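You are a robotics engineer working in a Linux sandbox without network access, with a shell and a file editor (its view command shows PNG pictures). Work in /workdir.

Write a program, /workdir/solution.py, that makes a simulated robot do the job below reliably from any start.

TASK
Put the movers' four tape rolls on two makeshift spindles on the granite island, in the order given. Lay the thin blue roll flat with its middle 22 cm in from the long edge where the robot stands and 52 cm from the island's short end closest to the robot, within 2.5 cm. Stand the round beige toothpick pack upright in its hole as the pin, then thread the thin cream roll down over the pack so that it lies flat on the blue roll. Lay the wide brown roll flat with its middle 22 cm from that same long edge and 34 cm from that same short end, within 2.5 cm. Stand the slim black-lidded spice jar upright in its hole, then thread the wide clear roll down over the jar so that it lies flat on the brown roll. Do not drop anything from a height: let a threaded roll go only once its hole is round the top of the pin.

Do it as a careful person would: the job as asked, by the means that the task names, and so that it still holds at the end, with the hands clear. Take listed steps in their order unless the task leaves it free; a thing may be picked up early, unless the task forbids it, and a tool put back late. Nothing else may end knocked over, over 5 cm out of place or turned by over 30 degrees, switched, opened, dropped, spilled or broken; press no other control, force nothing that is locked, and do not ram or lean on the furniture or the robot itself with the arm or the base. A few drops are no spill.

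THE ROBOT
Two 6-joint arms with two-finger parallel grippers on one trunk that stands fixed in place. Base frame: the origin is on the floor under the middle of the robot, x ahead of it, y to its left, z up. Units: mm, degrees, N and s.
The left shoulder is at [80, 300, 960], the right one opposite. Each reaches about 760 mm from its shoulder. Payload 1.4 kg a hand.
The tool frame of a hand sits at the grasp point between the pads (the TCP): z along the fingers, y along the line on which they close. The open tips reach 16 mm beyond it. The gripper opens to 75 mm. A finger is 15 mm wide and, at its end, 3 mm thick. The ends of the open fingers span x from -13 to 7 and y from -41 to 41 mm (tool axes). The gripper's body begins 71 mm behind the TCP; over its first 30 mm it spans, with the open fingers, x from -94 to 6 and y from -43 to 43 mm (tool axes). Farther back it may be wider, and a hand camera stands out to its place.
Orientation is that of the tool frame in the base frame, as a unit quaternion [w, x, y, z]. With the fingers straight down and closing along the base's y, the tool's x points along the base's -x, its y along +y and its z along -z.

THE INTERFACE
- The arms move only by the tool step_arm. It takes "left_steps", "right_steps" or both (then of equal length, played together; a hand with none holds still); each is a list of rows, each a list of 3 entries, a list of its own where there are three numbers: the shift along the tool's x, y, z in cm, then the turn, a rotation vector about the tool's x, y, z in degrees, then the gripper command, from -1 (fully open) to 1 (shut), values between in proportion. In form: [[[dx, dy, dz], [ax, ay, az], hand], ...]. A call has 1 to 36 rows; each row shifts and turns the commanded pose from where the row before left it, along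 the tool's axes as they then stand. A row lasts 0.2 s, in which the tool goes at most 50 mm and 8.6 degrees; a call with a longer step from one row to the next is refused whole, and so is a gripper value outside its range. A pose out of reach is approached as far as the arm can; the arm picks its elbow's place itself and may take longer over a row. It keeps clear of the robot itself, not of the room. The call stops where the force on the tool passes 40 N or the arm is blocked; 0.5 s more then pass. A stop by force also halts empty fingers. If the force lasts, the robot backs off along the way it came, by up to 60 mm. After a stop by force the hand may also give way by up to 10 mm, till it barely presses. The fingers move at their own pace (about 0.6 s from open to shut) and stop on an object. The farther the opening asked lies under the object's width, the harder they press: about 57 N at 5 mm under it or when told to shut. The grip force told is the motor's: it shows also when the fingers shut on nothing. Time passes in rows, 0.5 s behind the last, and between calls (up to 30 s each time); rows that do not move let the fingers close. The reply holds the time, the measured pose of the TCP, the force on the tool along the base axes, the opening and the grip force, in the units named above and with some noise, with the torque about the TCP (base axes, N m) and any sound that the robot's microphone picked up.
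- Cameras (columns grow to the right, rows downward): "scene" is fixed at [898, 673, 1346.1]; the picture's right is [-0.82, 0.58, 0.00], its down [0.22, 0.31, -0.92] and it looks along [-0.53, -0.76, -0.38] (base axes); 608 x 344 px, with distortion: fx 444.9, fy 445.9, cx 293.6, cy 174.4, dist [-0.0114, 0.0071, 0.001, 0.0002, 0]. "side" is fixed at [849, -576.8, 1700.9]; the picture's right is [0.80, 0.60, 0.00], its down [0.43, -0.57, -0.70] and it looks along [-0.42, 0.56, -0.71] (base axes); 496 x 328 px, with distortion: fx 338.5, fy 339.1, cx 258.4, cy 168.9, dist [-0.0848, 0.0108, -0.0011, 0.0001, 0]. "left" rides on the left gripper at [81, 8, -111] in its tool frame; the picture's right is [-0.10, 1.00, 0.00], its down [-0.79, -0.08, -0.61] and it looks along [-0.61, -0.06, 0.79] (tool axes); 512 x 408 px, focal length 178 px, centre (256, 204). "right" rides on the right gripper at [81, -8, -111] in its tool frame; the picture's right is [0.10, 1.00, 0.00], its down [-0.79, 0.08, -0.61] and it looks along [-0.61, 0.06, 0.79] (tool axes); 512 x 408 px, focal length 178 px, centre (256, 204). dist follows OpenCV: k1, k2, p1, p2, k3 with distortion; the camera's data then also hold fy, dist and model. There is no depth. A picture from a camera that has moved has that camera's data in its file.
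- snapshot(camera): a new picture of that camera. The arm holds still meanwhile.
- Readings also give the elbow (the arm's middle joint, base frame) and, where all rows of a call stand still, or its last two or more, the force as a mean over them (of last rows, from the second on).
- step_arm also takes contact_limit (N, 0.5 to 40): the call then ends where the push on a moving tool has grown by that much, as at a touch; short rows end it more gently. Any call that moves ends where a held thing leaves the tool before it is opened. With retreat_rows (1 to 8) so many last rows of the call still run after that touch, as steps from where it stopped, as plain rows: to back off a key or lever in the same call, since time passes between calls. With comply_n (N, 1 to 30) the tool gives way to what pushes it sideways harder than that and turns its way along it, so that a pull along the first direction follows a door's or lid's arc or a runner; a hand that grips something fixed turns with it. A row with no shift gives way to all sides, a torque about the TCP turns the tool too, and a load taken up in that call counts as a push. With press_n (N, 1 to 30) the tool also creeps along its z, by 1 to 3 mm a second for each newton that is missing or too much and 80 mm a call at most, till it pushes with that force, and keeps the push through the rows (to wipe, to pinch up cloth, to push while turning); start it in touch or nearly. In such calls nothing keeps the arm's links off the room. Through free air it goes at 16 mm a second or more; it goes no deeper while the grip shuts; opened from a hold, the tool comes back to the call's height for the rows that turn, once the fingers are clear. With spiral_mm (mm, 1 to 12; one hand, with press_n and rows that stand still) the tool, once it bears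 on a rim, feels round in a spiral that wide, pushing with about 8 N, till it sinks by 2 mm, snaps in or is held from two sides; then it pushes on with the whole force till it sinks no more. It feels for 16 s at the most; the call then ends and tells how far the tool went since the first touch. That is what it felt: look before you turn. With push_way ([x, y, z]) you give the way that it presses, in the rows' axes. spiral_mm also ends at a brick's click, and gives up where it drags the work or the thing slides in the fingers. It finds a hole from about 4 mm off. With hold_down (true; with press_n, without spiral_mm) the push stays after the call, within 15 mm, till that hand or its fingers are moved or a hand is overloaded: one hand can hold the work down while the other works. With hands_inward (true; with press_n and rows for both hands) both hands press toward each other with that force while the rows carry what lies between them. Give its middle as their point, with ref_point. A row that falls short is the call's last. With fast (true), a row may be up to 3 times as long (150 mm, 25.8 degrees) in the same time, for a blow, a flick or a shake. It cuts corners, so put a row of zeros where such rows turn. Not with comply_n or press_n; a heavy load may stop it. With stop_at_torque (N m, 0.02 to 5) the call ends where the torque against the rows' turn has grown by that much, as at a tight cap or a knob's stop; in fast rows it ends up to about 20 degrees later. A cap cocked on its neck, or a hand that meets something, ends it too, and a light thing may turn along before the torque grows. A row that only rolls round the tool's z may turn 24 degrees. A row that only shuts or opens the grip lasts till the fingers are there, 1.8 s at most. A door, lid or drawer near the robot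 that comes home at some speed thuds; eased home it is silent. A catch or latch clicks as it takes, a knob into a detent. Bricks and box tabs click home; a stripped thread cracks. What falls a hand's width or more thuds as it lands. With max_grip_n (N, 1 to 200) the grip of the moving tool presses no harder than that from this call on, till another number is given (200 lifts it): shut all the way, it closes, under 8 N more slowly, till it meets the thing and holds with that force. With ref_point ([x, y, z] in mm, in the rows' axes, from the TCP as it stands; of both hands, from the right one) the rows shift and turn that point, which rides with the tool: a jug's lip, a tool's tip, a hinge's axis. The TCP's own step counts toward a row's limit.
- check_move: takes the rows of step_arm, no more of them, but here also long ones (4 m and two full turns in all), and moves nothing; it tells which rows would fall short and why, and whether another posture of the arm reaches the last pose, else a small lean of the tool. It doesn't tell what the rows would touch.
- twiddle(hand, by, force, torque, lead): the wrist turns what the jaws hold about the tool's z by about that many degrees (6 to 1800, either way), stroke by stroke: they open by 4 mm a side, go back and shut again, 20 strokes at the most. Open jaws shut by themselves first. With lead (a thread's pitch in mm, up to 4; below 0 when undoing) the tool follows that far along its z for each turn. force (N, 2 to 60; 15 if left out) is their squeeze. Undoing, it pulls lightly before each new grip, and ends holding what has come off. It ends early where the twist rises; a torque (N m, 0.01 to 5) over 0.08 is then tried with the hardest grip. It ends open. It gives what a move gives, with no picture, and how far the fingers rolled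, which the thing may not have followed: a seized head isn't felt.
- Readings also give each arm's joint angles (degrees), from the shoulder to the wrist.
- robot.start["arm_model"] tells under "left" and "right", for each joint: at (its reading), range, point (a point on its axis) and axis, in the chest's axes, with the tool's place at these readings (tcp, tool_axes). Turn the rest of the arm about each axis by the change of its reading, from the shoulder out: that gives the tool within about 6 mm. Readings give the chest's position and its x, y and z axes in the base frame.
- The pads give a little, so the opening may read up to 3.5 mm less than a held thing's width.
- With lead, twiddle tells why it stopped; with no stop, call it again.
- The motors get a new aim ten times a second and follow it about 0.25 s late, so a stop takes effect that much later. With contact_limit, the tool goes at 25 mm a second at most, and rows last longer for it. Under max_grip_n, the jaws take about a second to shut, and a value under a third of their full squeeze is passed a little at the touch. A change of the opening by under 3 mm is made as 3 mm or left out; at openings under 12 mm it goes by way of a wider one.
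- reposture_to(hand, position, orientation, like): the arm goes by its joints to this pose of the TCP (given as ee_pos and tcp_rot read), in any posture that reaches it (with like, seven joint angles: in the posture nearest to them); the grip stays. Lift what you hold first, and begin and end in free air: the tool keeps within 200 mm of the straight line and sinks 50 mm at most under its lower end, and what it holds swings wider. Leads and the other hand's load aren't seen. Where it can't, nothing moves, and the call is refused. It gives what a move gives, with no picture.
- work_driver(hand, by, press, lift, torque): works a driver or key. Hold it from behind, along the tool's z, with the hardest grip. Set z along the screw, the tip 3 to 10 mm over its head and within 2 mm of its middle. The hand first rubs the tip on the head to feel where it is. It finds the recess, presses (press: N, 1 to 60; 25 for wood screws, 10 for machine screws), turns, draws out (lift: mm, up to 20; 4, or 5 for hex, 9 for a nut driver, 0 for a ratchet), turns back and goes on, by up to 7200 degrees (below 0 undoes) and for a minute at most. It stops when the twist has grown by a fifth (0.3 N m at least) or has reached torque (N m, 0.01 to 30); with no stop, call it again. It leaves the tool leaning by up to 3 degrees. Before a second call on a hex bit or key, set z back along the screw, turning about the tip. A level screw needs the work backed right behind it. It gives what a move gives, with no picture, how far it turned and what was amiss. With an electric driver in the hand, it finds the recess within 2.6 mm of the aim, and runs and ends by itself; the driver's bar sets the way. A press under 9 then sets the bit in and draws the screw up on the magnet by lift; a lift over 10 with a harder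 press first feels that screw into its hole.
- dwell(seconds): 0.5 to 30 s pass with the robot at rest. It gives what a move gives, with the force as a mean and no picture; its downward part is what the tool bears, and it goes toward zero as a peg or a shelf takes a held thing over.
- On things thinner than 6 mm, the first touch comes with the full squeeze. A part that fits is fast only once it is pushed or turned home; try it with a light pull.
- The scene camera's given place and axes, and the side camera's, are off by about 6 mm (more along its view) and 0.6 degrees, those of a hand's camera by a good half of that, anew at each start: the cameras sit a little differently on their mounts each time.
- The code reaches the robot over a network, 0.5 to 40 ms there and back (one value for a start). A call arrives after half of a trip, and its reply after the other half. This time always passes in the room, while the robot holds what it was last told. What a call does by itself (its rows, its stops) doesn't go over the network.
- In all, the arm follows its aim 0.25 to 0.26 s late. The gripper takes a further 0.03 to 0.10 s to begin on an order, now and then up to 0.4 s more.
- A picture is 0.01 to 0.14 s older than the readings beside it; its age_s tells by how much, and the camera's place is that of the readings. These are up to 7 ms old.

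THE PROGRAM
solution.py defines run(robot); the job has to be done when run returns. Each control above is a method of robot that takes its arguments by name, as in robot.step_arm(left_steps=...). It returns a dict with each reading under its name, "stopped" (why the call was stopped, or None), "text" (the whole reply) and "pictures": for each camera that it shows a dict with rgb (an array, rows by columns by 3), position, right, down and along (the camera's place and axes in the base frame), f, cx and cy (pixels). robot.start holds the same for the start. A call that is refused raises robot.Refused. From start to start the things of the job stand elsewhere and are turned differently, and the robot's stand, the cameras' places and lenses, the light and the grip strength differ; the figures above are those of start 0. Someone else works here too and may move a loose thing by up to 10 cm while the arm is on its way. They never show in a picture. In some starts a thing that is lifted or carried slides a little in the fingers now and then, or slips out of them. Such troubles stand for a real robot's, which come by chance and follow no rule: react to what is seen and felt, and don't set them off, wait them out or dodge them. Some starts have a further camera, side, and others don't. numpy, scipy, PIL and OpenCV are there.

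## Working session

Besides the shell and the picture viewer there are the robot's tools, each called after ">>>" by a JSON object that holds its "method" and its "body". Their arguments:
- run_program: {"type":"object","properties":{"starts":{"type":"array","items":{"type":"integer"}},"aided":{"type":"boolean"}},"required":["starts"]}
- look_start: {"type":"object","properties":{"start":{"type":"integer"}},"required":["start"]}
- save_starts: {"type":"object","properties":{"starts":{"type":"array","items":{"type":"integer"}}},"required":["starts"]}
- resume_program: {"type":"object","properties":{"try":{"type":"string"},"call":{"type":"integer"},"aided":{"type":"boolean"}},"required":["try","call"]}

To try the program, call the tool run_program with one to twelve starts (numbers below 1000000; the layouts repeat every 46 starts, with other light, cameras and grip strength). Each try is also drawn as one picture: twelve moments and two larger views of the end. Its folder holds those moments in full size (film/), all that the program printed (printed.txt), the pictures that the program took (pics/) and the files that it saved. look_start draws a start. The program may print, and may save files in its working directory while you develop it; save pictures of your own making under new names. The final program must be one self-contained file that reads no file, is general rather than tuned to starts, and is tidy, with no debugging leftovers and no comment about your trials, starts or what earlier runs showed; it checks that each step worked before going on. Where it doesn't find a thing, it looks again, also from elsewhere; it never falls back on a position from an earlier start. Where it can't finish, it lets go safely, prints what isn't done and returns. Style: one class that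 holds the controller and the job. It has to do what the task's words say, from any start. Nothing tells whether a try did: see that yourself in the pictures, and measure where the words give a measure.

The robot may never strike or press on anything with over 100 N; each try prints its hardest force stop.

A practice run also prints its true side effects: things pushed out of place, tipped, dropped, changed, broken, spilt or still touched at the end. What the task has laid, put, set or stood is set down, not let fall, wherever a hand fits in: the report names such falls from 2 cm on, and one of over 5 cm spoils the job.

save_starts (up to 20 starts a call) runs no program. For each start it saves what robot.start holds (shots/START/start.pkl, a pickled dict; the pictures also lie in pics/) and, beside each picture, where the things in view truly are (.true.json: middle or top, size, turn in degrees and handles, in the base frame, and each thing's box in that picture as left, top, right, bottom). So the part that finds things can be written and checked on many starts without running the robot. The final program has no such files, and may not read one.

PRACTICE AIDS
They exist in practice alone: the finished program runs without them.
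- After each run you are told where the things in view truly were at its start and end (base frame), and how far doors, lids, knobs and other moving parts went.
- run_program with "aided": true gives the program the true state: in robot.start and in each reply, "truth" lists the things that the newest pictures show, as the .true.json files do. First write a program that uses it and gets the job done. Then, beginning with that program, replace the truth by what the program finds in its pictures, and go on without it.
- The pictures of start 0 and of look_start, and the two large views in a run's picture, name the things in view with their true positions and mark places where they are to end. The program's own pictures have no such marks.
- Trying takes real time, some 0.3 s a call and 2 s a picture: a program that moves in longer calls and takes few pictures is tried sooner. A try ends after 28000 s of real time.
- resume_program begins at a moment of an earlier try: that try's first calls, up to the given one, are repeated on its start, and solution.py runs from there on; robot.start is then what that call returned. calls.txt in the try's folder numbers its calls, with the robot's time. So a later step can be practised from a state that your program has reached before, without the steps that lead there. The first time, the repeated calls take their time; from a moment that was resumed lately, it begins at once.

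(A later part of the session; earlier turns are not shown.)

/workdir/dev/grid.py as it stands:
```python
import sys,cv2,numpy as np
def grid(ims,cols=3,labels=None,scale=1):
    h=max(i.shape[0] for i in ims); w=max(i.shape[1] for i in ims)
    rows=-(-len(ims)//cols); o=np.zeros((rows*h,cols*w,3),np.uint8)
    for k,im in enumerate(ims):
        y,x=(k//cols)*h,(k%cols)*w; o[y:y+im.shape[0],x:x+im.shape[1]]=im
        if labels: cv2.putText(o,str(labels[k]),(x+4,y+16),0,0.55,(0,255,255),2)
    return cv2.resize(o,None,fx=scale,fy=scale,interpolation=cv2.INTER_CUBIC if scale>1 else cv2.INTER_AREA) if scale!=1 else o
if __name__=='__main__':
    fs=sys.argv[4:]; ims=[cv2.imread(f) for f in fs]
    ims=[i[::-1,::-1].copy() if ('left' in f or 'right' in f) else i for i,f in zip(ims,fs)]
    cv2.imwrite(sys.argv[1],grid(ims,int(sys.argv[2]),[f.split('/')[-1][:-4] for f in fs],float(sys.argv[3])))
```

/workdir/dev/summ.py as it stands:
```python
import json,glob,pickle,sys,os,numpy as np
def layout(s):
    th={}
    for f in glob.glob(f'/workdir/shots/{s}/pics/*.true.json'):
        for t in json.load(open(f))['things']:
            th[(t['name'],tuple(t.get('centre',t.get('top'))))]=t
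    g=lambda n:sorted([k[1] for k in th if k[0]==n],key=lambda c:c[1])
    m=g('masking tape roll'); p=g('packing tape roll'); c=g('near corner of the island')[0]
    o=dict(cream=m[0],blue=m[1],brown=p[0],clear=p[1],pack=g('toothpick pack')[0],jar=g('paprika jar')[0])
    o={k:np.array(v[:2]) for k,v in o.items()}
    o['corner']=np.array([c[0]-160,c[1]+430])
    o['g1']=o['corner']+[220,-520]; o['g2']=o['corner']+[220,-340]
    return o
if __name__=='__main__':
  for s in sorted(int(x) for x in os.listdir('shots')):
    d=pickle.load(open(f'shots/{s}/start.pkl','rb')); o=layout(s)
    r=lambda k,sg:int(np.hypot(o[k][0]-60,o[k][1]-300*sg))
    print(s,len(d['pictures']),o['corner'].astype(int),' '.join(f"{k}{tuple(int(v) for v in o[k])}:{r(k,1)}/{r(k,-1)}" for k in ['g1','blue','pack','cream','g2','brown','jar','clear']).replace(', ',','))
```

```bash
cd /workdir; cat src/know.py; cat dev/harness.py
```

```text
    # ---- The filter

    def assume(self, name, value, deviations):
        """Sets one part of the state anew, unrelated to the rest."""
        part = self.part[name]
        self.state[part], self.doubt[part], self.doubt[:, part] = value, 0, 0
        self.doubt[part, part] = np.square(deviations)

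    def loosen(self, name, deviations):
        self.doubt[self.part[name], self.part[name]] += np.square(deviations)

    def stand(self, name, foot, deviation):
        """Notes that a thing stands upright about there."""
        self.assume(name, np.r_[foot, UP], [deviation, deviation, 0.5, 0.005, 0.005, 0])
        self.found.add(name)

    def drift(self, hand, tool):
        """A hand's error changes as it moves."""
        arm = self.arms[hand]
        change = np.linalg.inv(arm.seen_at) @ tool
        way = np.linalg.norm(change[:3, 3]) / 100 + Rotation.from_matrix(change[:3, :3]).magnitude() / 0.3
        kept = np.exp(-(0.3 + way) * (HAND_DRIFT / HAND_ERROR) ** 2 / 2)
        part, arm.seen_at = self.part[hand], tool
        self.state[part] *= kept
        self.doubt[part] *= kept[:, None]
        self.doubt[:, part] *= kept
        self.loosen(hand, HAND_ERROR * np.sqrt(1 - kept ** 2))

    def truly(self, camera, told, state):
        error = state[self.part[camera]]
        return frame(told[:3, 3] + error[:3], told[:3, :3] @ turn(error[3:]))

    def placed(self, view, state):
        """Where the view's camera really was."""
        if view.camera not in HANDS:
            return self.truly(view.camera, view.told, state)
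        arm = self.arms[view.camera]
        return self.truly(view.camera, view.tool, state) @ arm.mount @ frame(arm.mount_error)

    def island(self, state):
        """The frame of the island's near corner."""
        x, y, yaw = (state[self.part[name][0]] for name in (*EDGES, "yaw"))
        return frame(turn(yaw * UP) @ [x, y, TOP], turn(yaw * UP))

    def expected(self, view, name, state):
        """The pose of a thing or an island's edge in the camera's frame; a held thing's state is in tool axes."""
        if name in EDGES:
            island, (middle, run) = self.island(state), np.array(EDGES[name], float)
            outside = (view.told[:3, 3] - island[:3, 3]) @ np.cross(UP, run) > 0
            pose = carried(island, np.r_[middle - SLAB * outside * UP, run])
        else:
            pose = state[self.part[name]]
        if name in self.held:
            arm = self.arms[self.held[name]]
            if self.held[name] == view.camera:
                return carried(np.linalg.inv(arm.mount @ frame(arm.mount_error)), pose)
            pose = carried(self.truly(self.held[name], self.reading(self.held[name]), state), pose)
        return carried(np.linalg.inv(self.placed(view, state)), pose)

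    def poses(self, view, but=None):
        return {name: self.expected(view, name, self.state) for name in THINGS if name in self.found and name != but}

    def linearise(self, view, name, state):
        pose, slopes = self.expected(view, name, state), np.zeros((6, len(state)))
        for part in {view.camera, name, self.held.get(name, "yaw")}:
            for index in self.part[part]:
                nudged = state + 1e-3 * (np.arange(len(state)) == index)
                slopes[:, index] = (self.expected(view, name, nudged) - pose) * 1e3
        return pose, slopes

    @staticmethod
    def slack(pose):
        """Covariance of what the plain shapes leave unexplained."""
        result = np.diag([0.3 + pose[:3] @ pose[:3] * 0.002 ** 2] * 3 + [0.015 ** 2] * 3)
        result[:3, :3] += np.outer(pose[:3], pose[:3]) * 0.012 ** 2
        return result

    def measure(self, view, name):
        """Fits a thing or an edge near where it is expected; None where too little of it is in view."""
        pose, slopes = self.linearise(view, name, self.state)
        others = self.poses(view, name)
        patch = self.patch(name, pose, others)
        if patch.on @ view.usable[cells(view, patch.points)] < 0.25:
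            return None
        return self.fit(view, name, pose, slopes @ self.doubt @ slopes.T + self.slack(pose), others)

    def absorb(self, view, name, sight):
        """Corrects the state by a sighting, unless the two contradict each other."""
        state, noise = self.state, sight.noise + self.slack(sight.pose)
        for _ in range(3):
            pose, slopes = self.linearise(view, name, state)
            news = sight.pose - pose - slopes @ (self.state - state)
            weight = np.linalg.inv(slopes @ self.doubt @ slopes.T + noise)
            gain = self.doubt @ slopes.T @ weight
            state = self.state + gain @ news
        sight.surprise = news @ weight @ news
        if sight.surprise > 30:
            return False
        doubt = self.doubt - gain @ slopes @ self.doubt
        self.state, self.doubt = state, (doubt + doubt.T) / 2
        return True

    def candidates(self, view, name, around=None):
        """Sightings of an upright thing anywhere on the top, or within a hand's breadth of a place; best first."""
        x, y = self.island(self.state)[:2, 3]
        y = y if "short end" in self.found else 700
        spots = np.dstack(np.broadcast_arrays(*np.ogrid[x + 10:920:7, -650:y - 10:7], TOP)).reshape(-1, 3)
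        if around is not None:
            spots = spots[np.linalg.norm(spots - around, axis=1) < 160]
        for other in self.found & set(THINGS) - set(self.held) - {name}:
            gap = np.linalg.norm((spots - self.state[self.part[other]][:3])[:, :2], axis=1)
            spots = spots[(gap > THINGS[name].radius + THINGS[other].radius - 20)
                          | (gap < abs(THINGS[name].hole - THINGS[other].hole) / 2)]
        if STEPS[name].level and self.found >= set(STEPS[name].hosts):
            spots = np.vstack([spots, self.goal(name)])
        kept, sights = (self.state.copy(), self.doubt.copy(), set(self.found)), []
        for spot in self.scan(view, name, spots, self.poses(view, name)):
            self.stand(name, spot, 12)
            sights.append(self.measure(view, name))
            if sights[-1]:
                sights[-1].spot = spot
        self.state, self.doubt, self.found = kept
        return sorted(filter(None, sights), key=lambda sight: -sight.quality)

    # ---- Looking

    def follow(self, view, name):
        """Sees a known thing or edge where it is expected, and learns from it."""
        if name in THINGS:
            self.loosen(name, [1, 1, 1, 0.025, 0.025, 0.025] if name in self.held else [0.3, 0.3, 0, 0, 0, 0])
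        sight = self.measure(view, name)
        good = bool(sight) and min(sight.colours, sight.edges) > 0.25 and sight.quality > 0.35 and self.absorb(view, name, sight)
        self.note(view, name, sight, good)
        return good

    def search(self, view, name):
        """Looks for a thing that is not where it was, or has not been seen yet."""
        if name in self.held:
            self.loosen(name, [7, 7, 7, 0.15, 0.15, 0.15])
            return self.follow(view, name)
        around = self.state[self.part[name]][:3] if name in self.found else None
        for sight in self.candidates(view, name, around)[:1]:
            self.note(view, name + "?", sight, sight.quality > 0.4)
            if sight.quality > 0.4:
                self.stand(name, sight.spot, 40)
                return self.absorb(view, name, sight)
        return False

    def search_edge(self, view, name):
        """Slides an edge across the picture to where the granite ends."""
        kept, scores = self.state[self.part[name]], {}
        for place in np.arange(*((200, 520) if name == "long edge" else (60, 800)), 6.0):
            self.assume(name, place, 12)
            pose = self.expected(view, name, self.state)
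            scores[place] = self.rate(view, self.patch(name, pose, self.poses(view)), pose, pose[None])[0]
        self.assume(name, max(scores, key=scores.get), 12)
        sight = self.measure(view, name)
        self.note(view, name + "?", sight, True)
        self.assume(name, kept, 300)
        if sight and sight.colours > 0.45 and sight.edges > 0.35:
            self.assume(name, max(scores, key=scores.get), 50)
            self.absorb(view, name, sight)
            self.found.add(name)

    def study(self, view, wanted=(), edges=False):
        """Learns what a view shows, surest things first; gives the names of those seen."""
        def prominence(name):
            pose = self.expected(view, name, self.state)
            patch = self.patch(name, pose, self.poses(view, name))
            shown = patch.on @ view.usable[cells(view, patch.points)]
            return shown / np.linalg.norm(pose[:3]) * (1 if THINGS[name].hole else 0.4)

        order = sorted(self.found & set(THINGS), key=prominence, reverse=True)
        seen = {name for name in order if self.follow(view, name)}
        if view.camera in HANDS and seen <= set(self.held):
            self.loosen(view.camera, 1.5 * HAND_ERROR)
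            seen |= {name for name in order if name not in self.held and self.follow(view, name)}
        seen |= {name for name in wanted if name not in seen and self.search(view, name)}
        for name in EDGES if edges else ():
            if name in self.found:
                self.follow(view, name)
            elif name == "long edge" or "long edge" in self.found:
                self.search_edge(view, name)
        return seen

    def note(self, view, name, sight, good):
        pass

    def grabbed(self, name, hand):
        """Notes that a thing now rides with the hand."""
        self.assume(name, carried(np.linalg.inv(self.tool(hand)), self.pose(name)), [4, 4, 4, 0.06, 0.06, 0.06])
        self.held[name] = hand

    def tool(self, hand):
        """Where the hand really is."""
        return self.truly(hand, self.reading(hand), self.state)

    def pose(self, name):
        """A thing's pose in the base frame."""
        pose, hand = self.state[self.part[name]], self.held.get(name)
        return carried(self.tool(hand), pose) if hand else pose.copy()


class Dev(Job):
    def __init__(s, robot):
        s.log, s.txt, s.tag = [], '', ''
        super().__init__(robot)
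    def note(s, v, n, si, good):
        s.txt += f" {n}:" + (f"{si.colours:.2f}/{si.edges:.2f}/{getattr(si,'surprise',-1):.0f}{'' if good else '!'}" if si else '-')
    def picture(s, camera):
        p = super().picture(camera); s.last = dict(p); s.truth = s.robot.truth
        return p
    def study(s, view, wanted=(), edges=False):
        import copy, sys
        before = copy.deepcopy({k: v for k, v in vars(s).items() if k not in ('robot', 'log', 'last', 'now', 'truth')})
        s.txt = ''; seen = super().study(view, wanted, edges)
        where = '<'.join(f.name + ':' + str(f.lineno) for f in __import__('traceback').extract_stack()[::-1][1:4] if f.name not in ('look', 'sight', 'work', 'run'))
        err = ''
        if getattr(s, 'truth', None):
            kinds = {'masking tape roll': ['cream', 'blue'], 'packing tape roll': ['brown', 'clear'], 'toothpick pack': ['pack'], 'paprika jar': ['jar']}
            for t in s.truth:
                ks = [k for k in kinds.get(t['name'], []) if k in s.found]
                if ks:
                    d = {k: s.pose(k)[:3] + unit(s.pose(k)[3:]) * THINGS[k].height / 2 - t['centre'] for k in ks}; k = min(d, key=lambda k: np.linalg.norm(d[k]))
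                    if k in s.held or k in wanted or np.linalg.norm(d[k]) > 10 or t['tilt'] > 3: err += f" {k}{d[k]}t{t['tilt']}"
        print(f"  #{len(s.log)} look {view.camera} {where} H{s.state[s.part[view.camera]]}{err} |{s.txt.replace(':-','-')}")
        if hasattr(s, 'last'):
            pic = dict(s.last); pic['rgb'] = cv2.imencode('.png', np.asarray(pic['rgb']))[1]
        else: pic = None
        s.log.append(dict(before=before, now={k: v for k, v in s.now.items() if k != 'pictures'}, pic=pic, cam=view.camera, wanted=list(wanted), edges=edges, where=where, truth=getattr(s, 'truth', None), after=s.state.copy()))
        return seen
    def move(s, hand, *a, **k):
        try: super().move(hand, *a, **k)
        finally: print(s.calls, s.now['clock'], hand, 'aim', s.arms[hand].aim[:3, 3], 'at', s.reading(hand)[:3, 3], s.now[hand + '_joint angles'], s.now[hand + '_ft_force'], s.now[hand + '_grip_width'], file=MOVES)
    def pick(s, p):
        print(f"PICK {p.name} {p.hand} cost {p.cost:.0f} tilt {np.degrees(np.arccos(-p.stance[2,2])):.0f} off {p.stance[:3,3]} at {s.pose(p.name)[:3]} to {p.target} aside {p.step is ASIDE} t={s.now['clock']} call {s.calls}")
        super().pick(p)
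    def steer(s, hand, goal, point=(0, 0, 0), stride=14):
        c = s.calls; super().steer(hand, goal, point, stride); q = np.r_[point, 1]
        print(f"  steer {s.calls-c} miss{((s.tool(hand)-goal)@q)[:3]} ang {np.linalg.norm(twist(goal[:3,:3].T@s.tool(hand)[:3,:3])):.1f} lag{(s.arms[hand].aim-s.reading(hand))[:3,3]} F{s.now[hand+'_ft_force']} w{s.now[hand+'_grip_width']}")
    def set_jaws(s, hand, width, **k):
        super().set_jaws(hand, width, **k); print('  jaws', round(width), s.now[hand + '_grip_width'], s.now[hand + '_finger_force'])
    def release(s, name, step):
        print('  RELEASE', name, s.pose(name)[:3] - s.goal(name), 'tilt', round(np.degrees(np.arccos(unit(s.pose(name)[3:])[2])), 1))
        super().release(name, step); print('  LIES', name, s.pose(name)[:3] - s.goal(name), s.done(name))
    @property
    def calls(s): return s.robot.calls


class Counter:
    def __init__(s, robot): s.r, s.calls, s.start, s.Refused = robot, 0, robot.start, robot.Refused
    def step_arm(s, **k):
        s.calls += 1; r = s.r.step_arm(**k)
        if r['stopped'] or any('sound' in x or 'heard' in x for x in r): print('  REPLY', {a: b for a, b in r.items() if a not in ('text', 'pictures', 'truth') and 'left' not in a and 'right' not in a and 'chest' not in a})
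        return r
    def snapshot(s, **k): s.calls += 1; r = s.r.snapshot(**k); s.truth = r.get('truth'); return r


def run(robot):
    import sys, pickle, io
    np.set_printoptions(precision=1, suppress=True, linewidth=200)
    global MOVES; MOVES = open('moves.txt', 'w', buffering=1)
    out = sys.stdout; sys.stdout = open('notes.txt', 'w', buffering=1)
    j = Dev(Counter(robot))
    try: j.run()
    finally:
        print('END', {n: (j.pose(n)[:3]).round().tolist() for n in THINGS}, j.island(j.state)[:2, 3], 'calls', j.calls)
        sys.stdout = out; pickle.dump(j.log, open('log.pkl', 'wb'))
        print(''.join(l for l in open('notes.txt') if l.startswith(('Setback', 'Stopped', 'Not done', 'Both', '  REPLY')) or 'aside True' in l)[-900:])
```

```bash
cd /workdir; ls runs/011_start7; cat runs/011_start3/notes.txt | cut -c1-260 | tail -70
```

```text
calls.txt
film
film.png
log.pkl
moves.txt
notes.txt
pics
printed.txt
solution.py
  #34 look right put:1033 H[-1.2  0.4 -3.   1.   1.2  1.6] brown[1.5 1.7 0.1]t1 | brown:0.76/0.54/0 clear:0.85/0.67/1 jar:0.49/0.67/0 cream- blue- pack-
  RELEASE brown [-0.4 -0.1  1.1] tilt 1.1
  jaws 32 32.1 0.1
  steer 6 miss[-0.4 -0.2  1.5] ang 1.6 lag[ 2.3 -2.4  5.9] F[-1.4, -1.0, -1.8] w32.1
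  #35 look right release:1049<release:1152 H[-0.8 -1.5 -2.3  1.2  1.2  1.8] brown[ 1.2  1.3 -0.8]t0 | brown:0.79/0.70/0 clear:0.88/0.65/1 cream:0.60/0.79/0 jar:0.57/0.73/0 blue- pack-
  LIES brown [-0.4  0.6  0. ] True
PICK jar left cost 14 tilt 65 off [ 0.   0.  89.1] at [686.3  56.2 914.2] to [553.  -63.8 914. ] aside False t=174.3 call 186
  #36 look left pick:984 H[-1.   4.5 -6.8  0.6  1.5 -1.3] jar[ 1.7  0.3 -0.1]t0 | jar:0.59/0.74/7 brown:0.49/0.73/1 cream- clear- blue- pack-
  steer 5 miss[-0.   0.1  1.1] ang 0.4 lag[ 1.4  0.6 -1.2] F[-4.7, 1.7, -2.1] w75.0
  #37 look left pick:991 H[-2.3  1.8 -7.7  0.4  1.6 -1.5] jar[ 1.7  0.6 -0.1]t0 | jar:0.46/0.64/2 brown- clear- cream- blue- pack-
  steer 5 miss[ 0.5 -0.7  0.9] ang 0.9 lag[ 2.8  0.9 -6.1] F[-9.3, 3.2, -1.5] w75.0
  #38 look left pick:994 H[-2.4  1.  -8.1  0.3  2.  -1.6] jar[ 1.6  0.8 -0.1]t0 | jar:0.47/0.56/2 cream- clear- blue- brown- pack-
  jaws 0 38.8 58.0
  steer 6 miss[ -1.3   0.6 -14.8] ang 2.0 lag[ 4.1  0.3 35.4] F[0.1, -1.3, -3.3] w38.8
  #39 look left pick:1006<pick:1144 H[-2.3  0.9 -8.   0.3  2.  -1.5] jar[0.9 0.7 2.5]t3 | jar:0.45/0.57/0 cream- clear- blue- brown- pack- cream- clear- blue- brown- pack-
  #40 look left put:1020 H[ -1.8   5.7 -10.7   0.1   1.8  -1.8] brown[ 0.8 -0.2  0. ]t0 jar[ 1.   1.7 -0.2]t6 | cream:0.71/0.69/0 jar:0.46/0.57/0 blue:0.58/0.74/0 brown- pack:0.54/0.54/2 clear- brown?:0.23/0.13/-1!
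Setback: the place for the jar is not as it was
  steer 1 miss[0.  0.  0.1] ang 0.0 lag[ 0.2 -2.8 26.3] F[7.8, -5.5, 2.6] w38.8
  #41 look left recover:1060 H[ -1.8   6.4 -10.8   0.2   1.7  -1.8] jar[ 0.9  2.2 -0.3]t6 | jar:0.44/0.57/0 cream:0.76/0.70/0 blue:0.58/0.76/0 brown- pack:0.56/0.52/2 clear-
  #42 look left put:1020<recover:1063 H[-2.9  6.  -9.7 -0.4  1.6 -1.8] jar[ 0.1  0.  -1.1]t5 | brown:0.70/0.60/0 jar:0.48/0.57/0 cream- blue- pack- clear-
  steer 4 miss[-0.1 -0.8  0.6] ang 0.3 lag[ 4.4 -2.9  6.5] F[-0.3, -0.3, 0.2] w38.8
  #43 look left put:1020<recover:1063 H[-3.8  4.9 -9.3 -0.4  1.6 -1.8] jar[-0.4  0.1 -0.6]t2 | brown:0.69/0.58/1 jar:0.48/0.54/0 cream- blue- pack- clear-
  steer 3 miss[-0.3  0.6  0.4] ang 0.5 lag[ 4.6 -2.5  7.9] F[-0.1, -1.7, 0.1] w38.8
  #44 look left put:1033<recover:1063 H[-3.7  4.7 -9.4 -0.4  1.8 -1.8] jar[ 0.5 -0.7 -1.1]t2 | brown:0.58/0.60/0 jar:0.49/0.58/0 cream- blue- pack- clear-
  RELEASE jar [-140.1   22.     0.2] tilt 0.8
  jaws 64 63.8 0.0
  steer 3 miss[ 0.3 -0.6 -0.4] ang 0.3 lag[0.4 0.7 8.9] F[-0.1, -0.4, -2.6] w63.8
  #45 look left release:1049<release:1152 H[-3.2  3.8 -9.3 -0.4  1.7 -1.7] jar[-1.   1.3 -0.1]t0 | brown:0.71/0.63/0 jar:0.53/0.67/0 cream:0.50/0.65/0 blue- pack:0.31/0.70/1 clear-
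  LIES jar [-141.6   24.5    0.3] False
PICK jar right cost 9 tilt 44 off [ 0.   0.  86.1] at [411.5 -40.9 914.3] to [553.1 -65.4 914. ] aside False t=231.6 call 241
  #46 look right pick:984 H[-2.6 -1.8 -2.5  1.4  1.   1.7] jar[-0.8  1.5  0.1]t0 | brown:0.83/0.62/1 cream:0.82/0.74/1 clear:0.79/0.69/0 blue:0.64/0.69/0 jar:0.64/0.76/0 pack:0.49/0.67/3
  steer 3 miss[0.6 0.5 0.4] ang 0.3 lag[ 2.1 -0.8 -5.8] F[-2.3, -1.1, 0.9] w74.8
  #47 look right pick:991 H[-2.5 -1.6 -2.5  1.3  1.1  1.6] jar[-0.9  1.5  0.2]t0 | brown:0.80/0.66/0 jar:0.56/0.76/1 cream:0.62/0.71/0 clear:0.69/0.65/0 blue:0.48/0.61/0 pack:0.37/0.57/1
  steer 5 miss[-0.7 -0.2 -0.1] ang 0.7 lag[4.7 1.5 0.1] F[-3.5, -2.3, -1.7] w74.8
  #48 look right pick:994 H[-2.1 -2.8 -2.5  1.2  1.3  1.7] jar[-1.   1.5  0.4]t0 | brown:0.79/0.67/1 jar:0.60/0.71/1 clear:0.49/0.63/1 cream- blue- pack-
  jaws 0 41.7 58.0
  steer 3 miss[ 1.   0.5 -1.8] ang 1.2 lag[5.7 2.5 8.2] F[-3.6, -2.0, -4.5] w41.7
  #49 look right pick:1006<pick:1144 H[-1.9 -2.7 -2.6  1.3  1.2  1.7] jar[-1.1  0.1  0.5]t1 | brown:0.81/0.65/0 jar:0.57/0.71/0 clear:0.59/0.73/0 cream- blue- pack-
  #50 look right put:1020 H[-2.5 -0.5 -1.8  0.8  1.2  1.6] brown[ 0.8  0.3 -0. ]t0 jar[-0.5 -0.3  0.4]t4 | brown:0.60/0.77/1 clear:0.90/0.69/1 jar:0.55/0.69/0 cream- pack- blue-
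  steer 5 miss[ 0.9 -0.4  0.6] ang 0.3 lag[ 2.4  0.8 18. ] F[7.1, 2.5, 2.3] w41.7
  #51 look right put:1020 H[-1.4 -1.8 -2.6  0.8  1.3  1.7] brown[ 0.7  0.3 -0. ]t0 jar[-0.3  0.7  1.4]t2 | brown:0.61/0.81/1 clear:0.92/0.68/1 jar:0.54/0.70/0 cream- blue- pack-
  steer 9 miss[0.6 0.5 1.9] ang 0.1 lag[ 4.6  2.1 14.9] F[6.6, 1.6, 1.5] w41.7
  #52 look right put:1033 H[-1.2 -2.3 -2.9  0.8  1.3  1.5] jar[-0.9 -0.1  0.2]t2 | brown:0.72/0.63/0 clear:0.88/0.67/0 jar:0.56/0.74/1 cream- blue- pack-
  RELEASE jar [ 0.4 -0.7  1.6] tilt 0.3
  jaws 67 66.6 0.0
  steer 2 miss[0.6 0.2 1. ] ang 2.3 lag[0.2 0.6 0.9] F[-3.3, -2.0, -2.4] w66.6
  #53 look right release:1049<release:1152 H[-1.6 -2.3 -2.2  1.1  1.2  1.7] jar[-1.1 -0.7  0.7]t0 | brown:0.72/0.75/0 clear:0.91/0.64/0 jar:0.60/0.72/0 cream- pack:0.46/0.50/1 blue-
  LIES jar [-1.5 -1.1  0. ] True
PICK clear left cost 27 tilt 53 off [-12.2 -42.9  42. ] at [570.6 186.5 914.1] to [551.1 -65.8 962. ] aside False t=282.8 call 291
  #54 look left pick:984 H[-3.5  3.2 -5.  -0.1  1.1 -1.8] clear[0.4 0.5 0.1]t0 | clear:0.83/0.69/1 brown:0.73/0.59/2 cream:0.51/0.71/0 jar:0.50/0.74/0 blue- pack:0.28/0.65/0
  steer 2 miss[-0.3  0.8 -0.3] ang 0.6 lag[ 0.3  0.4 -7.6] F[0.3, -1.0, 1.6] w45.8
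  #55 look left pick:991 H[-3.7  1.6 -5.  -0.   1.2 -2. ] clear[0.2 0.5 0.1]t0 | clear:0.80/0.61/1 brown:0.67/0.64/0 jar:0.37/0.67/1 cream- pack- blue-
  steer 3 miss[ 0.4 -0.9  1.1] ang 0.8 lag[ 0.3  2.  -7.2] F[-0.2, -0.5, 1.8] w45.8
  #56 look left pick:994 H[-3.4  1.7 -4.7  0.   1.3 -2.1] clear[0.3 0.6 0.1]t0 | clear:0.73/0.56/0 brown:0.65/0.66/1 jar:0.40/0.72/0 pack- cream- blue-
  jaws 0 20.6 58.2
  steer 5 miss[ 1.  -0.1  1.9] ang 0.2 lag[ 6.   0.1 20.4] F[5.8, -2.4, -0.6] w20.3
  #57 look left pick:1006<pick:1144 H[-3.5  1.2 -6.   0.   1.4 -1.9] clear[-0.   0.4  0.9]t1 | clear:0.72/0.59/1 brown:0.69/0.63/2 jar:0.37/0.70/1 cream- pack- blue-
  #58 look left put:1020 H[-2.5  5.7 -9.3 -0.1  1.8 -2.2] brown[ 0.2 -0.2 -0. ]t0 clear[-0.7 -0.9 -0.1]t2 | clear:0.75/0.60/0 cream:0.67/0.68/2 jar:0.52/0.67/1 blue:0.53/0.82/1 brown- pack:0.54/0.62/1 brown?:0.10/0.12/-1!
  steer 6 miss[ -1.8   0.5 -10. ] ang 1.4 lag[ 3.5 -2.7 27.7] F[8.2, -5.3, 1.9] w20.2
  #59 look left put:1020 H[ -2.4   6.2 -10.   -0.1   1.8  -2.4] brown[ 0.5 -0.3 -0. ]t0 clear[-0.3 -0.3  0.2]t3 | clear:0.74/0.56/0 cream:0.65/0.71/0 brown:0.38/0.68/1 blue:0.55/0.81/1 jar:0.39/0.74/1 pack:0.48/0.59/0
  steer 8 miss[ 1.3 -0.4  1.9] ang 1.4 lag[ 4.6 -2.9 22.7] F[5.1, -5.2, 0.6] w20.2
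  #60 look left put:1033 H[-3.1  5.6 -9.6 -0.1  2.  -2.6] clear[-0.7  0.1 -0. ]t2 | clear:0.71/0.61/0 brown:0.49/0.49/1 cream:0.61/0.71/0 blue:0.51/0.68/0 pack:0.26/0.62/0 jar-
  RELEASE clear [-2.3 -2.6  2. ] tilt 1.3
  jaws 27 27.2 0.1
  steer 4 miss[-0.2  0.4  0.7] ang 1.0 lag[ 3.  -1.5 -5.8] F[-0.4, -0.2, 0.0] w27.2
  #61 look left release:1049<release:1152 H[-3.3  4.1 -8.5  0.2  1.8 -2.7] clear[ 0.   0.3 -0.6]t0 | clear:0.78/0.64/1 cream:0.60/0.67/0 blue:0.48/0.80/0 pack:0.48/0.57/2 jar:0.45/0.59/1 brown-
  LIES clear [-1.3 -1.1  0. ] True
  #62 look scene survey:946 H[ 5.4 -4.1  6.4  0.1  0.5  0.5] blue[ 0.6 -0.8  0. ]t0 cream[ 1.  -0.1  0.2]t0 brown[ 0.6 -0.1 -0. ]t0 clear[-0.3  0.7  0. ]t0 | cream:0.71/0.73/0 clear:0.88/0.63/0 blue:0.63/0.56/1 brown:0.62/0.54/0 pack:0.51/0.57/0 jar:0.35/0.59/
Both spindles are done.
END {'blue': [554.0, -245.0, 914.0], 'brown': [553.0, -65.0, 914.0], 'clear': [551.0, -65.0, 962.0], 'jar': [552.0, -64.0, 914.0], 'cream': [554.0, -239.0, 938.0], 'pack': [554.0, -243.0, 914.0]} [334.  275.6] calls 344
```

```bash
cd /workdir; for s in 7 15 23 17 12 33; do echo "== $s"; grep -n -E "PICK|Setback|Stopped|REPLY|LIES" runs/011_start$s/notes.txt | cut -c1-200 | awk '{k=$0; sub(/^[0-9]+:/,"",k); if (k!=p) print; p=k}' | head -40; done
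```

```text
== 7
5:PICK blue right cost 15 tilt 38 off [-15.8  39.6  23.5] at [ 506.8 -161.8  914. ] to [607.4 -95.8 914. ] aside False t=11.8 call 8
23:  LIES blue [-0.3  0.3  0. ] True
24:PICK pack right cost 14 tilt 59 off [ 0.  0. 53.] at [ 703.9 -118.1  914. ] to [606.3 -93.2 914. ] aside False t=53.9 call 53
42:  LIES pack [-3.2 -0.7  0. ] True
43:PICK cream right cost 12 tilt 44 off [-3.4 42.5 22.6] at [ 619.5 -306.8  914.1] to [603.2 -93.5 938. ] aside False t=96.1 call 98
61:  LIES cream [-2.4  1.5  0. ] True
62:PICK brown left cost 9 tilt 44 off [-11.5 -43.1  43.6] at [600.4 192.7 913.8] to [605.8  86.9 914. ] aside False t=137.2 call 142
80:  LIES brown [ 1.5 -1.6  0. ] True
81:Setback: the jar is out of reach or hemmed in
== 15
5:PICK blue right cost 13 tilt 29 off [-1.4 42.5 24.4] at [ 426.2 -307.3  914.1] to [ 605.8 -298.3  914. ] aside False t=9.8 call 8
23:  LIES blue [-0.6  1.4  0. ] True
24:PICK pack right cost 14 tilt 50 off [ 0.  0. 53.] at [ 703.4 -298.   914. ] to [ 604.9 -296.6  914. ] aside False t=47.5 call 49
42:  LIES pack [-3.4  0.6  0. ] True
43:PICK cream right cost 13 tilt 35 off [-15.2  39.8  23.8] at [ 583.7 -422.9  914. ] to [ 601.8 -295.5  938. ] aside False t=90.8 call 96
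61:  LIES cream [0.8 1.1 0. ] True
62:PICK brown right cost 8 tilt 38 off [ 28.2 -34.5  44.5] at [448.3  56.8 913.8] to [ 604.7 -118.7  914. ] aside False t=137.6 call 147
80:  LIES brown [0.1 1.3 0. ] True
81:Setback: the jar is out of reach or hemmed in
== 23
5:PICK blue right cost 12 tilt 20 off [12.2 40.7 25.1] at [ 456.9 -427.1  914. ] to [ 552.6 -343.6  914. ] aside False t=9.8 call 8
23:  LIES blue [1.2 1.7 0. ] True
24:PICK pack right cost 13 tilt 50 off [ 0.  0. 53.] at [ 679.4 -410.2  913.8] to [ 553.6 -343.   914. ] aside False t=50.3 call 53
42:  LIES pack [-2.  1.  0.] True
43:PICK cream right cost 12 tilt 41 off [13.9 40.3 23. ] at [ 591.7 -536.6  914.1] to [ 551.9 -342.4  938. ] aside False t=95.4 call 102
61:  LIES cream [-0.8  2.3  0. ] True
62:PICK brown right cost 6 tilt 26 off [ 29.1 -33.7  45.7] at [400.   10.9 914. ] to [ 552.  -165.1  914. ] aside False t=143.3 call 154
80:  LIES brown [ 1.3 -0.1  0. ] True
81:PICK jar left cost 80 tilt 83 off [-12.7  11.3  92.1] at [761.7  21.4 914.3] to [ 552.9 -164.3  914. ] aside False t=183.0 call 197
92:Setback: the jar cannot be put down as it is held
168:  REPLY {'stopped': "stopped in row 4 (left hand): the force on the tool changed by as much as was asked; the commanded pose now lies on the row's line, as far along as the tool got", 'clock': 269
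173:  LIES jar [187.2 194.1   0. ] False
== 17
5:PICK blue right cost 16 tilt 41 off [-19.7  37.9  23. ] at [ 462.8 -133.   914. ] to [604.6 -88.9 914. ] aside False t=11.7 call 8
23:  LIES blue [-1.1  0.2  0. ] True
24:PICK pack right cost 22 tilt 62 off [-5.9 -1.2 53. ] at [ 738.4 -160.4  914.2] to [603.8 -90.8 914. ] aside False t=54.1 call 53
42:  LIES pack [-1.7 -0.6  0. ] True
43:PICK cream right cost 13 tilt 44 off [-5.2 42.4 22.6] at [ 603.  -282.8  914. ] to [602.8 -91.2 938. ] aside False t=99.3 call 101
61:  LIES cream [-1.5 -0.4  0. ] True
62:PICK brown left cost 8 tilt 41 off [13.4 42.5 44. ] at [537.8 116.9 913.9] to [604.9  88.9 914. ] aside False t=143.4 call 148
80:  LIES brown [ 2.6 -0.8  0. ] True
81:PICK clear left cost 54 tilt 44 off [-12.7 -42.7  43.6] at [662.9 270.  914. ] to [ 464.2 -130.6  914. ] aside True t=182.3 call 188
101:  LIES clear [-350.3 -388.3  -47.8] False
102:PICK jar left cost 46 tilt 80 off [-12.    0.7  91.6] at [816.3 258.7 914. ] to [606.5  88.3 914. ] aside False t=231.4 call 236
112:Setback: the fingers do not get round the jar
114:PICK jar left cost 40 tilt 80 off [-6.   0.3 91.6] at [815.1 259.2 914. ] to [606.2  88.3 914. ] aside False t=273.4 call 279
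124:Setback: the place for the jar is not as it was
136:  LIES jar [-140.7   21.8    0.9] False
137:PICK jar left cost 11 tilt 53 off [ 0.   0.  87.3] at [464.8 108.9 914.9] to [605.6  87.1 914. ] aside False t=323.5 call 332
146:Setback: the jar cannot be put down as it is held
158:  LIES jar [-137.8   20.3    1.1] False
159:PICK jar left cost 12 tilt 53 off [ 0.   0.  87.3] at [468.  107.9 915.1] to [605.7  87.6 914. ] aside False t=366.5 call 379
168:Setback: the jar cannot be put down as it is held
180:  LIES jar [-137.8   19.2    1.2] False
181:PICK jar left cost 12 tilt 59 off [ 0.   0.  88.1] at [468.1 107.  915.2] to [605.9  87.8 914. ] aside False t=409.1 call 427
195:Setback: the place for the jar is not as it was
207:  LIES jar [-141.4   21.8    0.8] False
208:PICK jar left cost 13 tilt 56 off [ 0.   0.  87.7] at [464.1 109.8 914.8] to [605.5  87.9 914. ] aside False t=466.4 call 489
219:Setback: the jar cannot be put down as it is held
233:  LIES jar [-138.8   20.4    1. ] False
234:PICK jar left cost 11 tilt 56 off [ 0.   0.  87.7] at [467.  107.9 915. ] to [605.8  87.5 914. ] aside False t=523.4 call 554
252:  LIES jar [-1.2  1.5  0. ] True
253:PICK clear left cost 11 tilt 53 off [30.5 32.5 42. ] at [ 465.9 -127.4  914. ] to [604.6  88.8 962. ] aside False t=572.4 call 607
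271:  LIES clear [ 0.2 -2.2  0. ] True
== 12
5:PICK blue right cost 14 tilt 35 off [-12.4  40.8  23.8] at [ 426.2 -216.7  914. ] to [ 604.4 -191.3  914. ] aside False t=11.9 call 8
23:  LIES blue [1.8 0.7 0. ] True
24:PICK pack right cost 15 tilt 59 off [ 0.  0. 53.] at [ 701.1 -194.3  914.1] to [ 606.1 -192.7  914. ] aside False t=50.8 call 49
42:  LIES pack [-2.   0.6  0. ] True
43:PICK cream right cost 12 tilt 41 off [ 4.3 42.4 23. ] at [ 589.4 -400.8  914.1] to [ 604.8 -192.4  938. ] aside False t=95.0 call 96
61:  LIES cream [-0.1  2.5  0. ] True
62:PICK brown left cost 10 tilt 50 off [-14.6 -42.1  42.6] at [470.2 185.9 914. ] to [604.4 -12.9 914. ] aside False t=135.4 call 139
80:  LIES brown [ 1.1 -3.5  0. ] True
81:PICK jar left cost 15 tilt 74 off [ 0.   0.  90.5] at [733.   69.4 914.2] to [605.5 -15.6 914. ] aside False t=184.0 call 188
91:Setback: the place for the jar is not as it was
103:  LIES jar [-140.5   22.    -0.4] False
104:PICK jar right cost 13 tilt 59 off [ 0.   0.  88.1] at [464.5   6.8 913.6] to [605.  -15.3 914. ] aside False t=235.0 call 241
124:  LIES jar [-2.5 -2.7  0. ] True
125:PICK clear left cost 34 tilt 41 off [ -7.7 -43.9  44. ] at [622.7 237.4 914.1] to [464.8  68.  914. ] aside True t=300.1 call 307
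145:  LIES clear [-141.8   88.1  -48.1] False
146:PICK clear right cost 27 tilt 53 off [ 28.3 -34.4  42. ] at [461.5  71.7 913.9] to [603.3 -16.5 962. ] aside False t=349.0 call 356
155:Setback: the clear cannot be put down as it is held
167:  LIES clear [-137.3   85.   -48.2] False
168:PICK clear right cost 27 tilt 53 off [ 27.9 -34.7  42. ] at [465.7  67.6 913.8] to [603.  -17.4 962. ] aside False t=396.9 call 405
186:  LIES clear [ 0.9 -3.5  0. ] True
== 33
5:PICK blue right cost 17 tilt 44 off [ 13.7 -40.4  22.6] at [ 509.5 -100.   913.9] to [607.5 -44.5 914. ] aside False t=11.5 call 8
23:  LIES blue [0. 0. 0.] True
24:PICK pack right cost 35 tilt 65 off [-5.8 -1.6 53. ] at [ 740.9 -113.6  914.3] to [607.3 -45.1 914. ] aside False t=52.5 call 51
42:  LIES pack [-1.2 -0.2  0. ] True
43:PICK cream right cost 14 tilt 50 off [-9.4 41.6 21.6] at [ 662.3 -223.   914. ] to [606.6 -44.9 938. ] aside False t=98.6 call 99
58:Setback: right hand out of reach, approached as far as the arm can
61:PICK brown left cost 8 tilt 38 off [-14.3 -42.2  44.5] at [544.4 166.4 914. ] to [607.2 135.5 914. ] aside False t=141.8 call 141
79:  LIES brown [ 1.8 -1.   0. ] True
80:PICK jar left cost 39 tilt 80 off [-5.9 -1.2 91.6] at [737.5  73.2 914.1] to [609. 135. 914.] aside False t=183.3 call 186
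90:Setback: the place for the jar is not as it was
104:  LIES jar [-139.1   18.4   -0.6] False
105:PICK jar left cost 10 tilt 50 off [ 0.   0.  86.9] at [468.1 153.4 913.4] to [607.2 135.  914. ] aside False t=236.9 call 242
114:Setback: the jar cannot be put down as it is held
126:  LIES jar [-138.4   20.4    0.9] False
127:PICK jar left cost 11 tilt 50 off [ 0.   0.  86.9] at [469.7 155.3 914.9] to [608.1 134.9 914. ] aside False t=279.6 call 289
136:Setback: the jar cannot be put down as it is held
148:  LIES jar [-139.5   19.3    1.1] False
149:PICK jar left cost 11 tilt 50 off [ 0.   0.  86.9] at [469.2 154.4 915.1] to [608.7 135.  914. ] aside False t=321.6 call 336
167:  LIES jar [ 1.  -1.3  0. ] True
168:PICK clear left cost 12 tilt 53 off [  1.6 -44.5  42. ] at [625.4 353.3 914. ] to [609.8 134.  962. ] aside False t=366.6 call 385
186:  LIES clear [ 0.1 -3.3  0. ] True
```

```bash
cd /workdir; cat dev/p1.py; cat dev/v.py; ls shots | tr '\n' ' '; ls ds | head
```

```text
import sys,time,pickle,numpy as np
from core import *
from summ import layout
np.set_printoptions(precision=0,suppress=True,linewidth=200)
def job(s):
    j=Job(Record(start=pickle.load(open(f'../shots/{s}/start.pkl','rb')))); o=layout(s)
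    for n in THINGS: j.stand(n,np.r_[o[n],TOP],1)
    j.assume('long edge',o['corner'][0],1); j.assume('short end',o['corner'][1],1); j.found|=set(EDGES); j.unsure=set()
    return j
def one(s):
    j=job(s); out=f'{s}:'; t=time.time()
    for _ in range(12):
        n=next((n for n in STEPS if not j.done(n)),None)
        if not n: break
        try: p=j.choose(n)
        except RuntimeError as e: out+=' FAIL '+str(e); break
        out+=f" {p.name}{'*'+str(p.target[:2]) if p.step is ASIDE else ''} {p.hand[0]}{np.degrees(np.arccos(-p.stance[2,2])):.0f}"+(f"s{np.hypot(*p.stance[:2,3]):.0f}" if p.name in('jar','pack') else '')+f"/{p.cost:.0f}"
        j.stand(p.name,p.target,1)
    return out+f' {time.time()-t:.1f}s'
if __name__=='__main__':
    from multiprocessing import Pool
    with Pool(2) as P: print('\n'.join(P.map(one,[int(a) for a in sys.argv[1:]] or range(34),1)))
import sys,pickle,numpy as np,cv2
from core import *
from grid import grid
np.set_printoptions(precision=1,suppress=True,linewidth=200)
class J(Job):
    txt=''
    def note(s,v,n,si,good): s.txt+=f" {n}:"+(f"{si.colours:.2f}/{si.edges:.2f}/{getattr(si,'surprise',-1):.0f}{'' if good else '!'}" if si else '-')
def restore(run,e):
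    j=J.__new__(J); j.__dict__.update(pickle.loads(pickle.dumps(e['before']))); j.now=e['now']; j.txt=''
    p=dict(e['pic']); p['rgb']=cv2.imdecode(p['rgb'],1); return j,p
def load(run): return pickle.load(open(f'/workdir/runs/{run}/log.pkl','rb'))
def show(j,v,p,scale=1.5):
    im=p['rgb'][:,:,::-1].copy(); im=cv2.resize(im,None,fx=scale,fy=scale,interpolation=cv2.INTER_CUBIC)
    for n in THINGS:
        if n in j.found:
            pts=j.outline(n,j.expected(v,n,j.state),j.poses(v,n))[0]
            for q in (project(v,pts)+.5)*scale: cv2.circle(im,tuple(np.clip(q,-99,9999).astype(int)),1,(0,255,0),-1)
    return im[::-1,::-1].copy() if v.camera in HANDS else im
if __name__=='__main__':
    L=load(sys.argv[1]); ims=[]
    for i in map(int,sys.argv[2:]):
        e=L[i]; j,p=restore(sys.argv[1],e); v=j.develop(e['cam'],p); seen=j.study(v,e['wanted'],e['edges'])
        print(i,e['where'],j.txt.replace(':-','-'),{n:(j.state[j.part[n]]*[1,1,1,100,100,100],j.pose(n)*[1,1,1,100,100,100]) for n in j.held})
        ims.append(cv2.resize(show(j,v,p),(768,612)))
    cv2.imwrite('/workdir/view/a.png',grid(ims,2,sys.argv[2:]))
0 1 10 11 12 13 14 15 16 17 18 19 2 20 21 22 23 24 25 26 27 28 29 3 30 31 32 33 4 5 6 7 8 9 0.npy
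006_start0.txt
006_start4.txt
007_start12.txt
007_start16.txt
007_start21.txt
007_start27.txt
007_start3.txt
007_start33.txt
007_start6.txt
```

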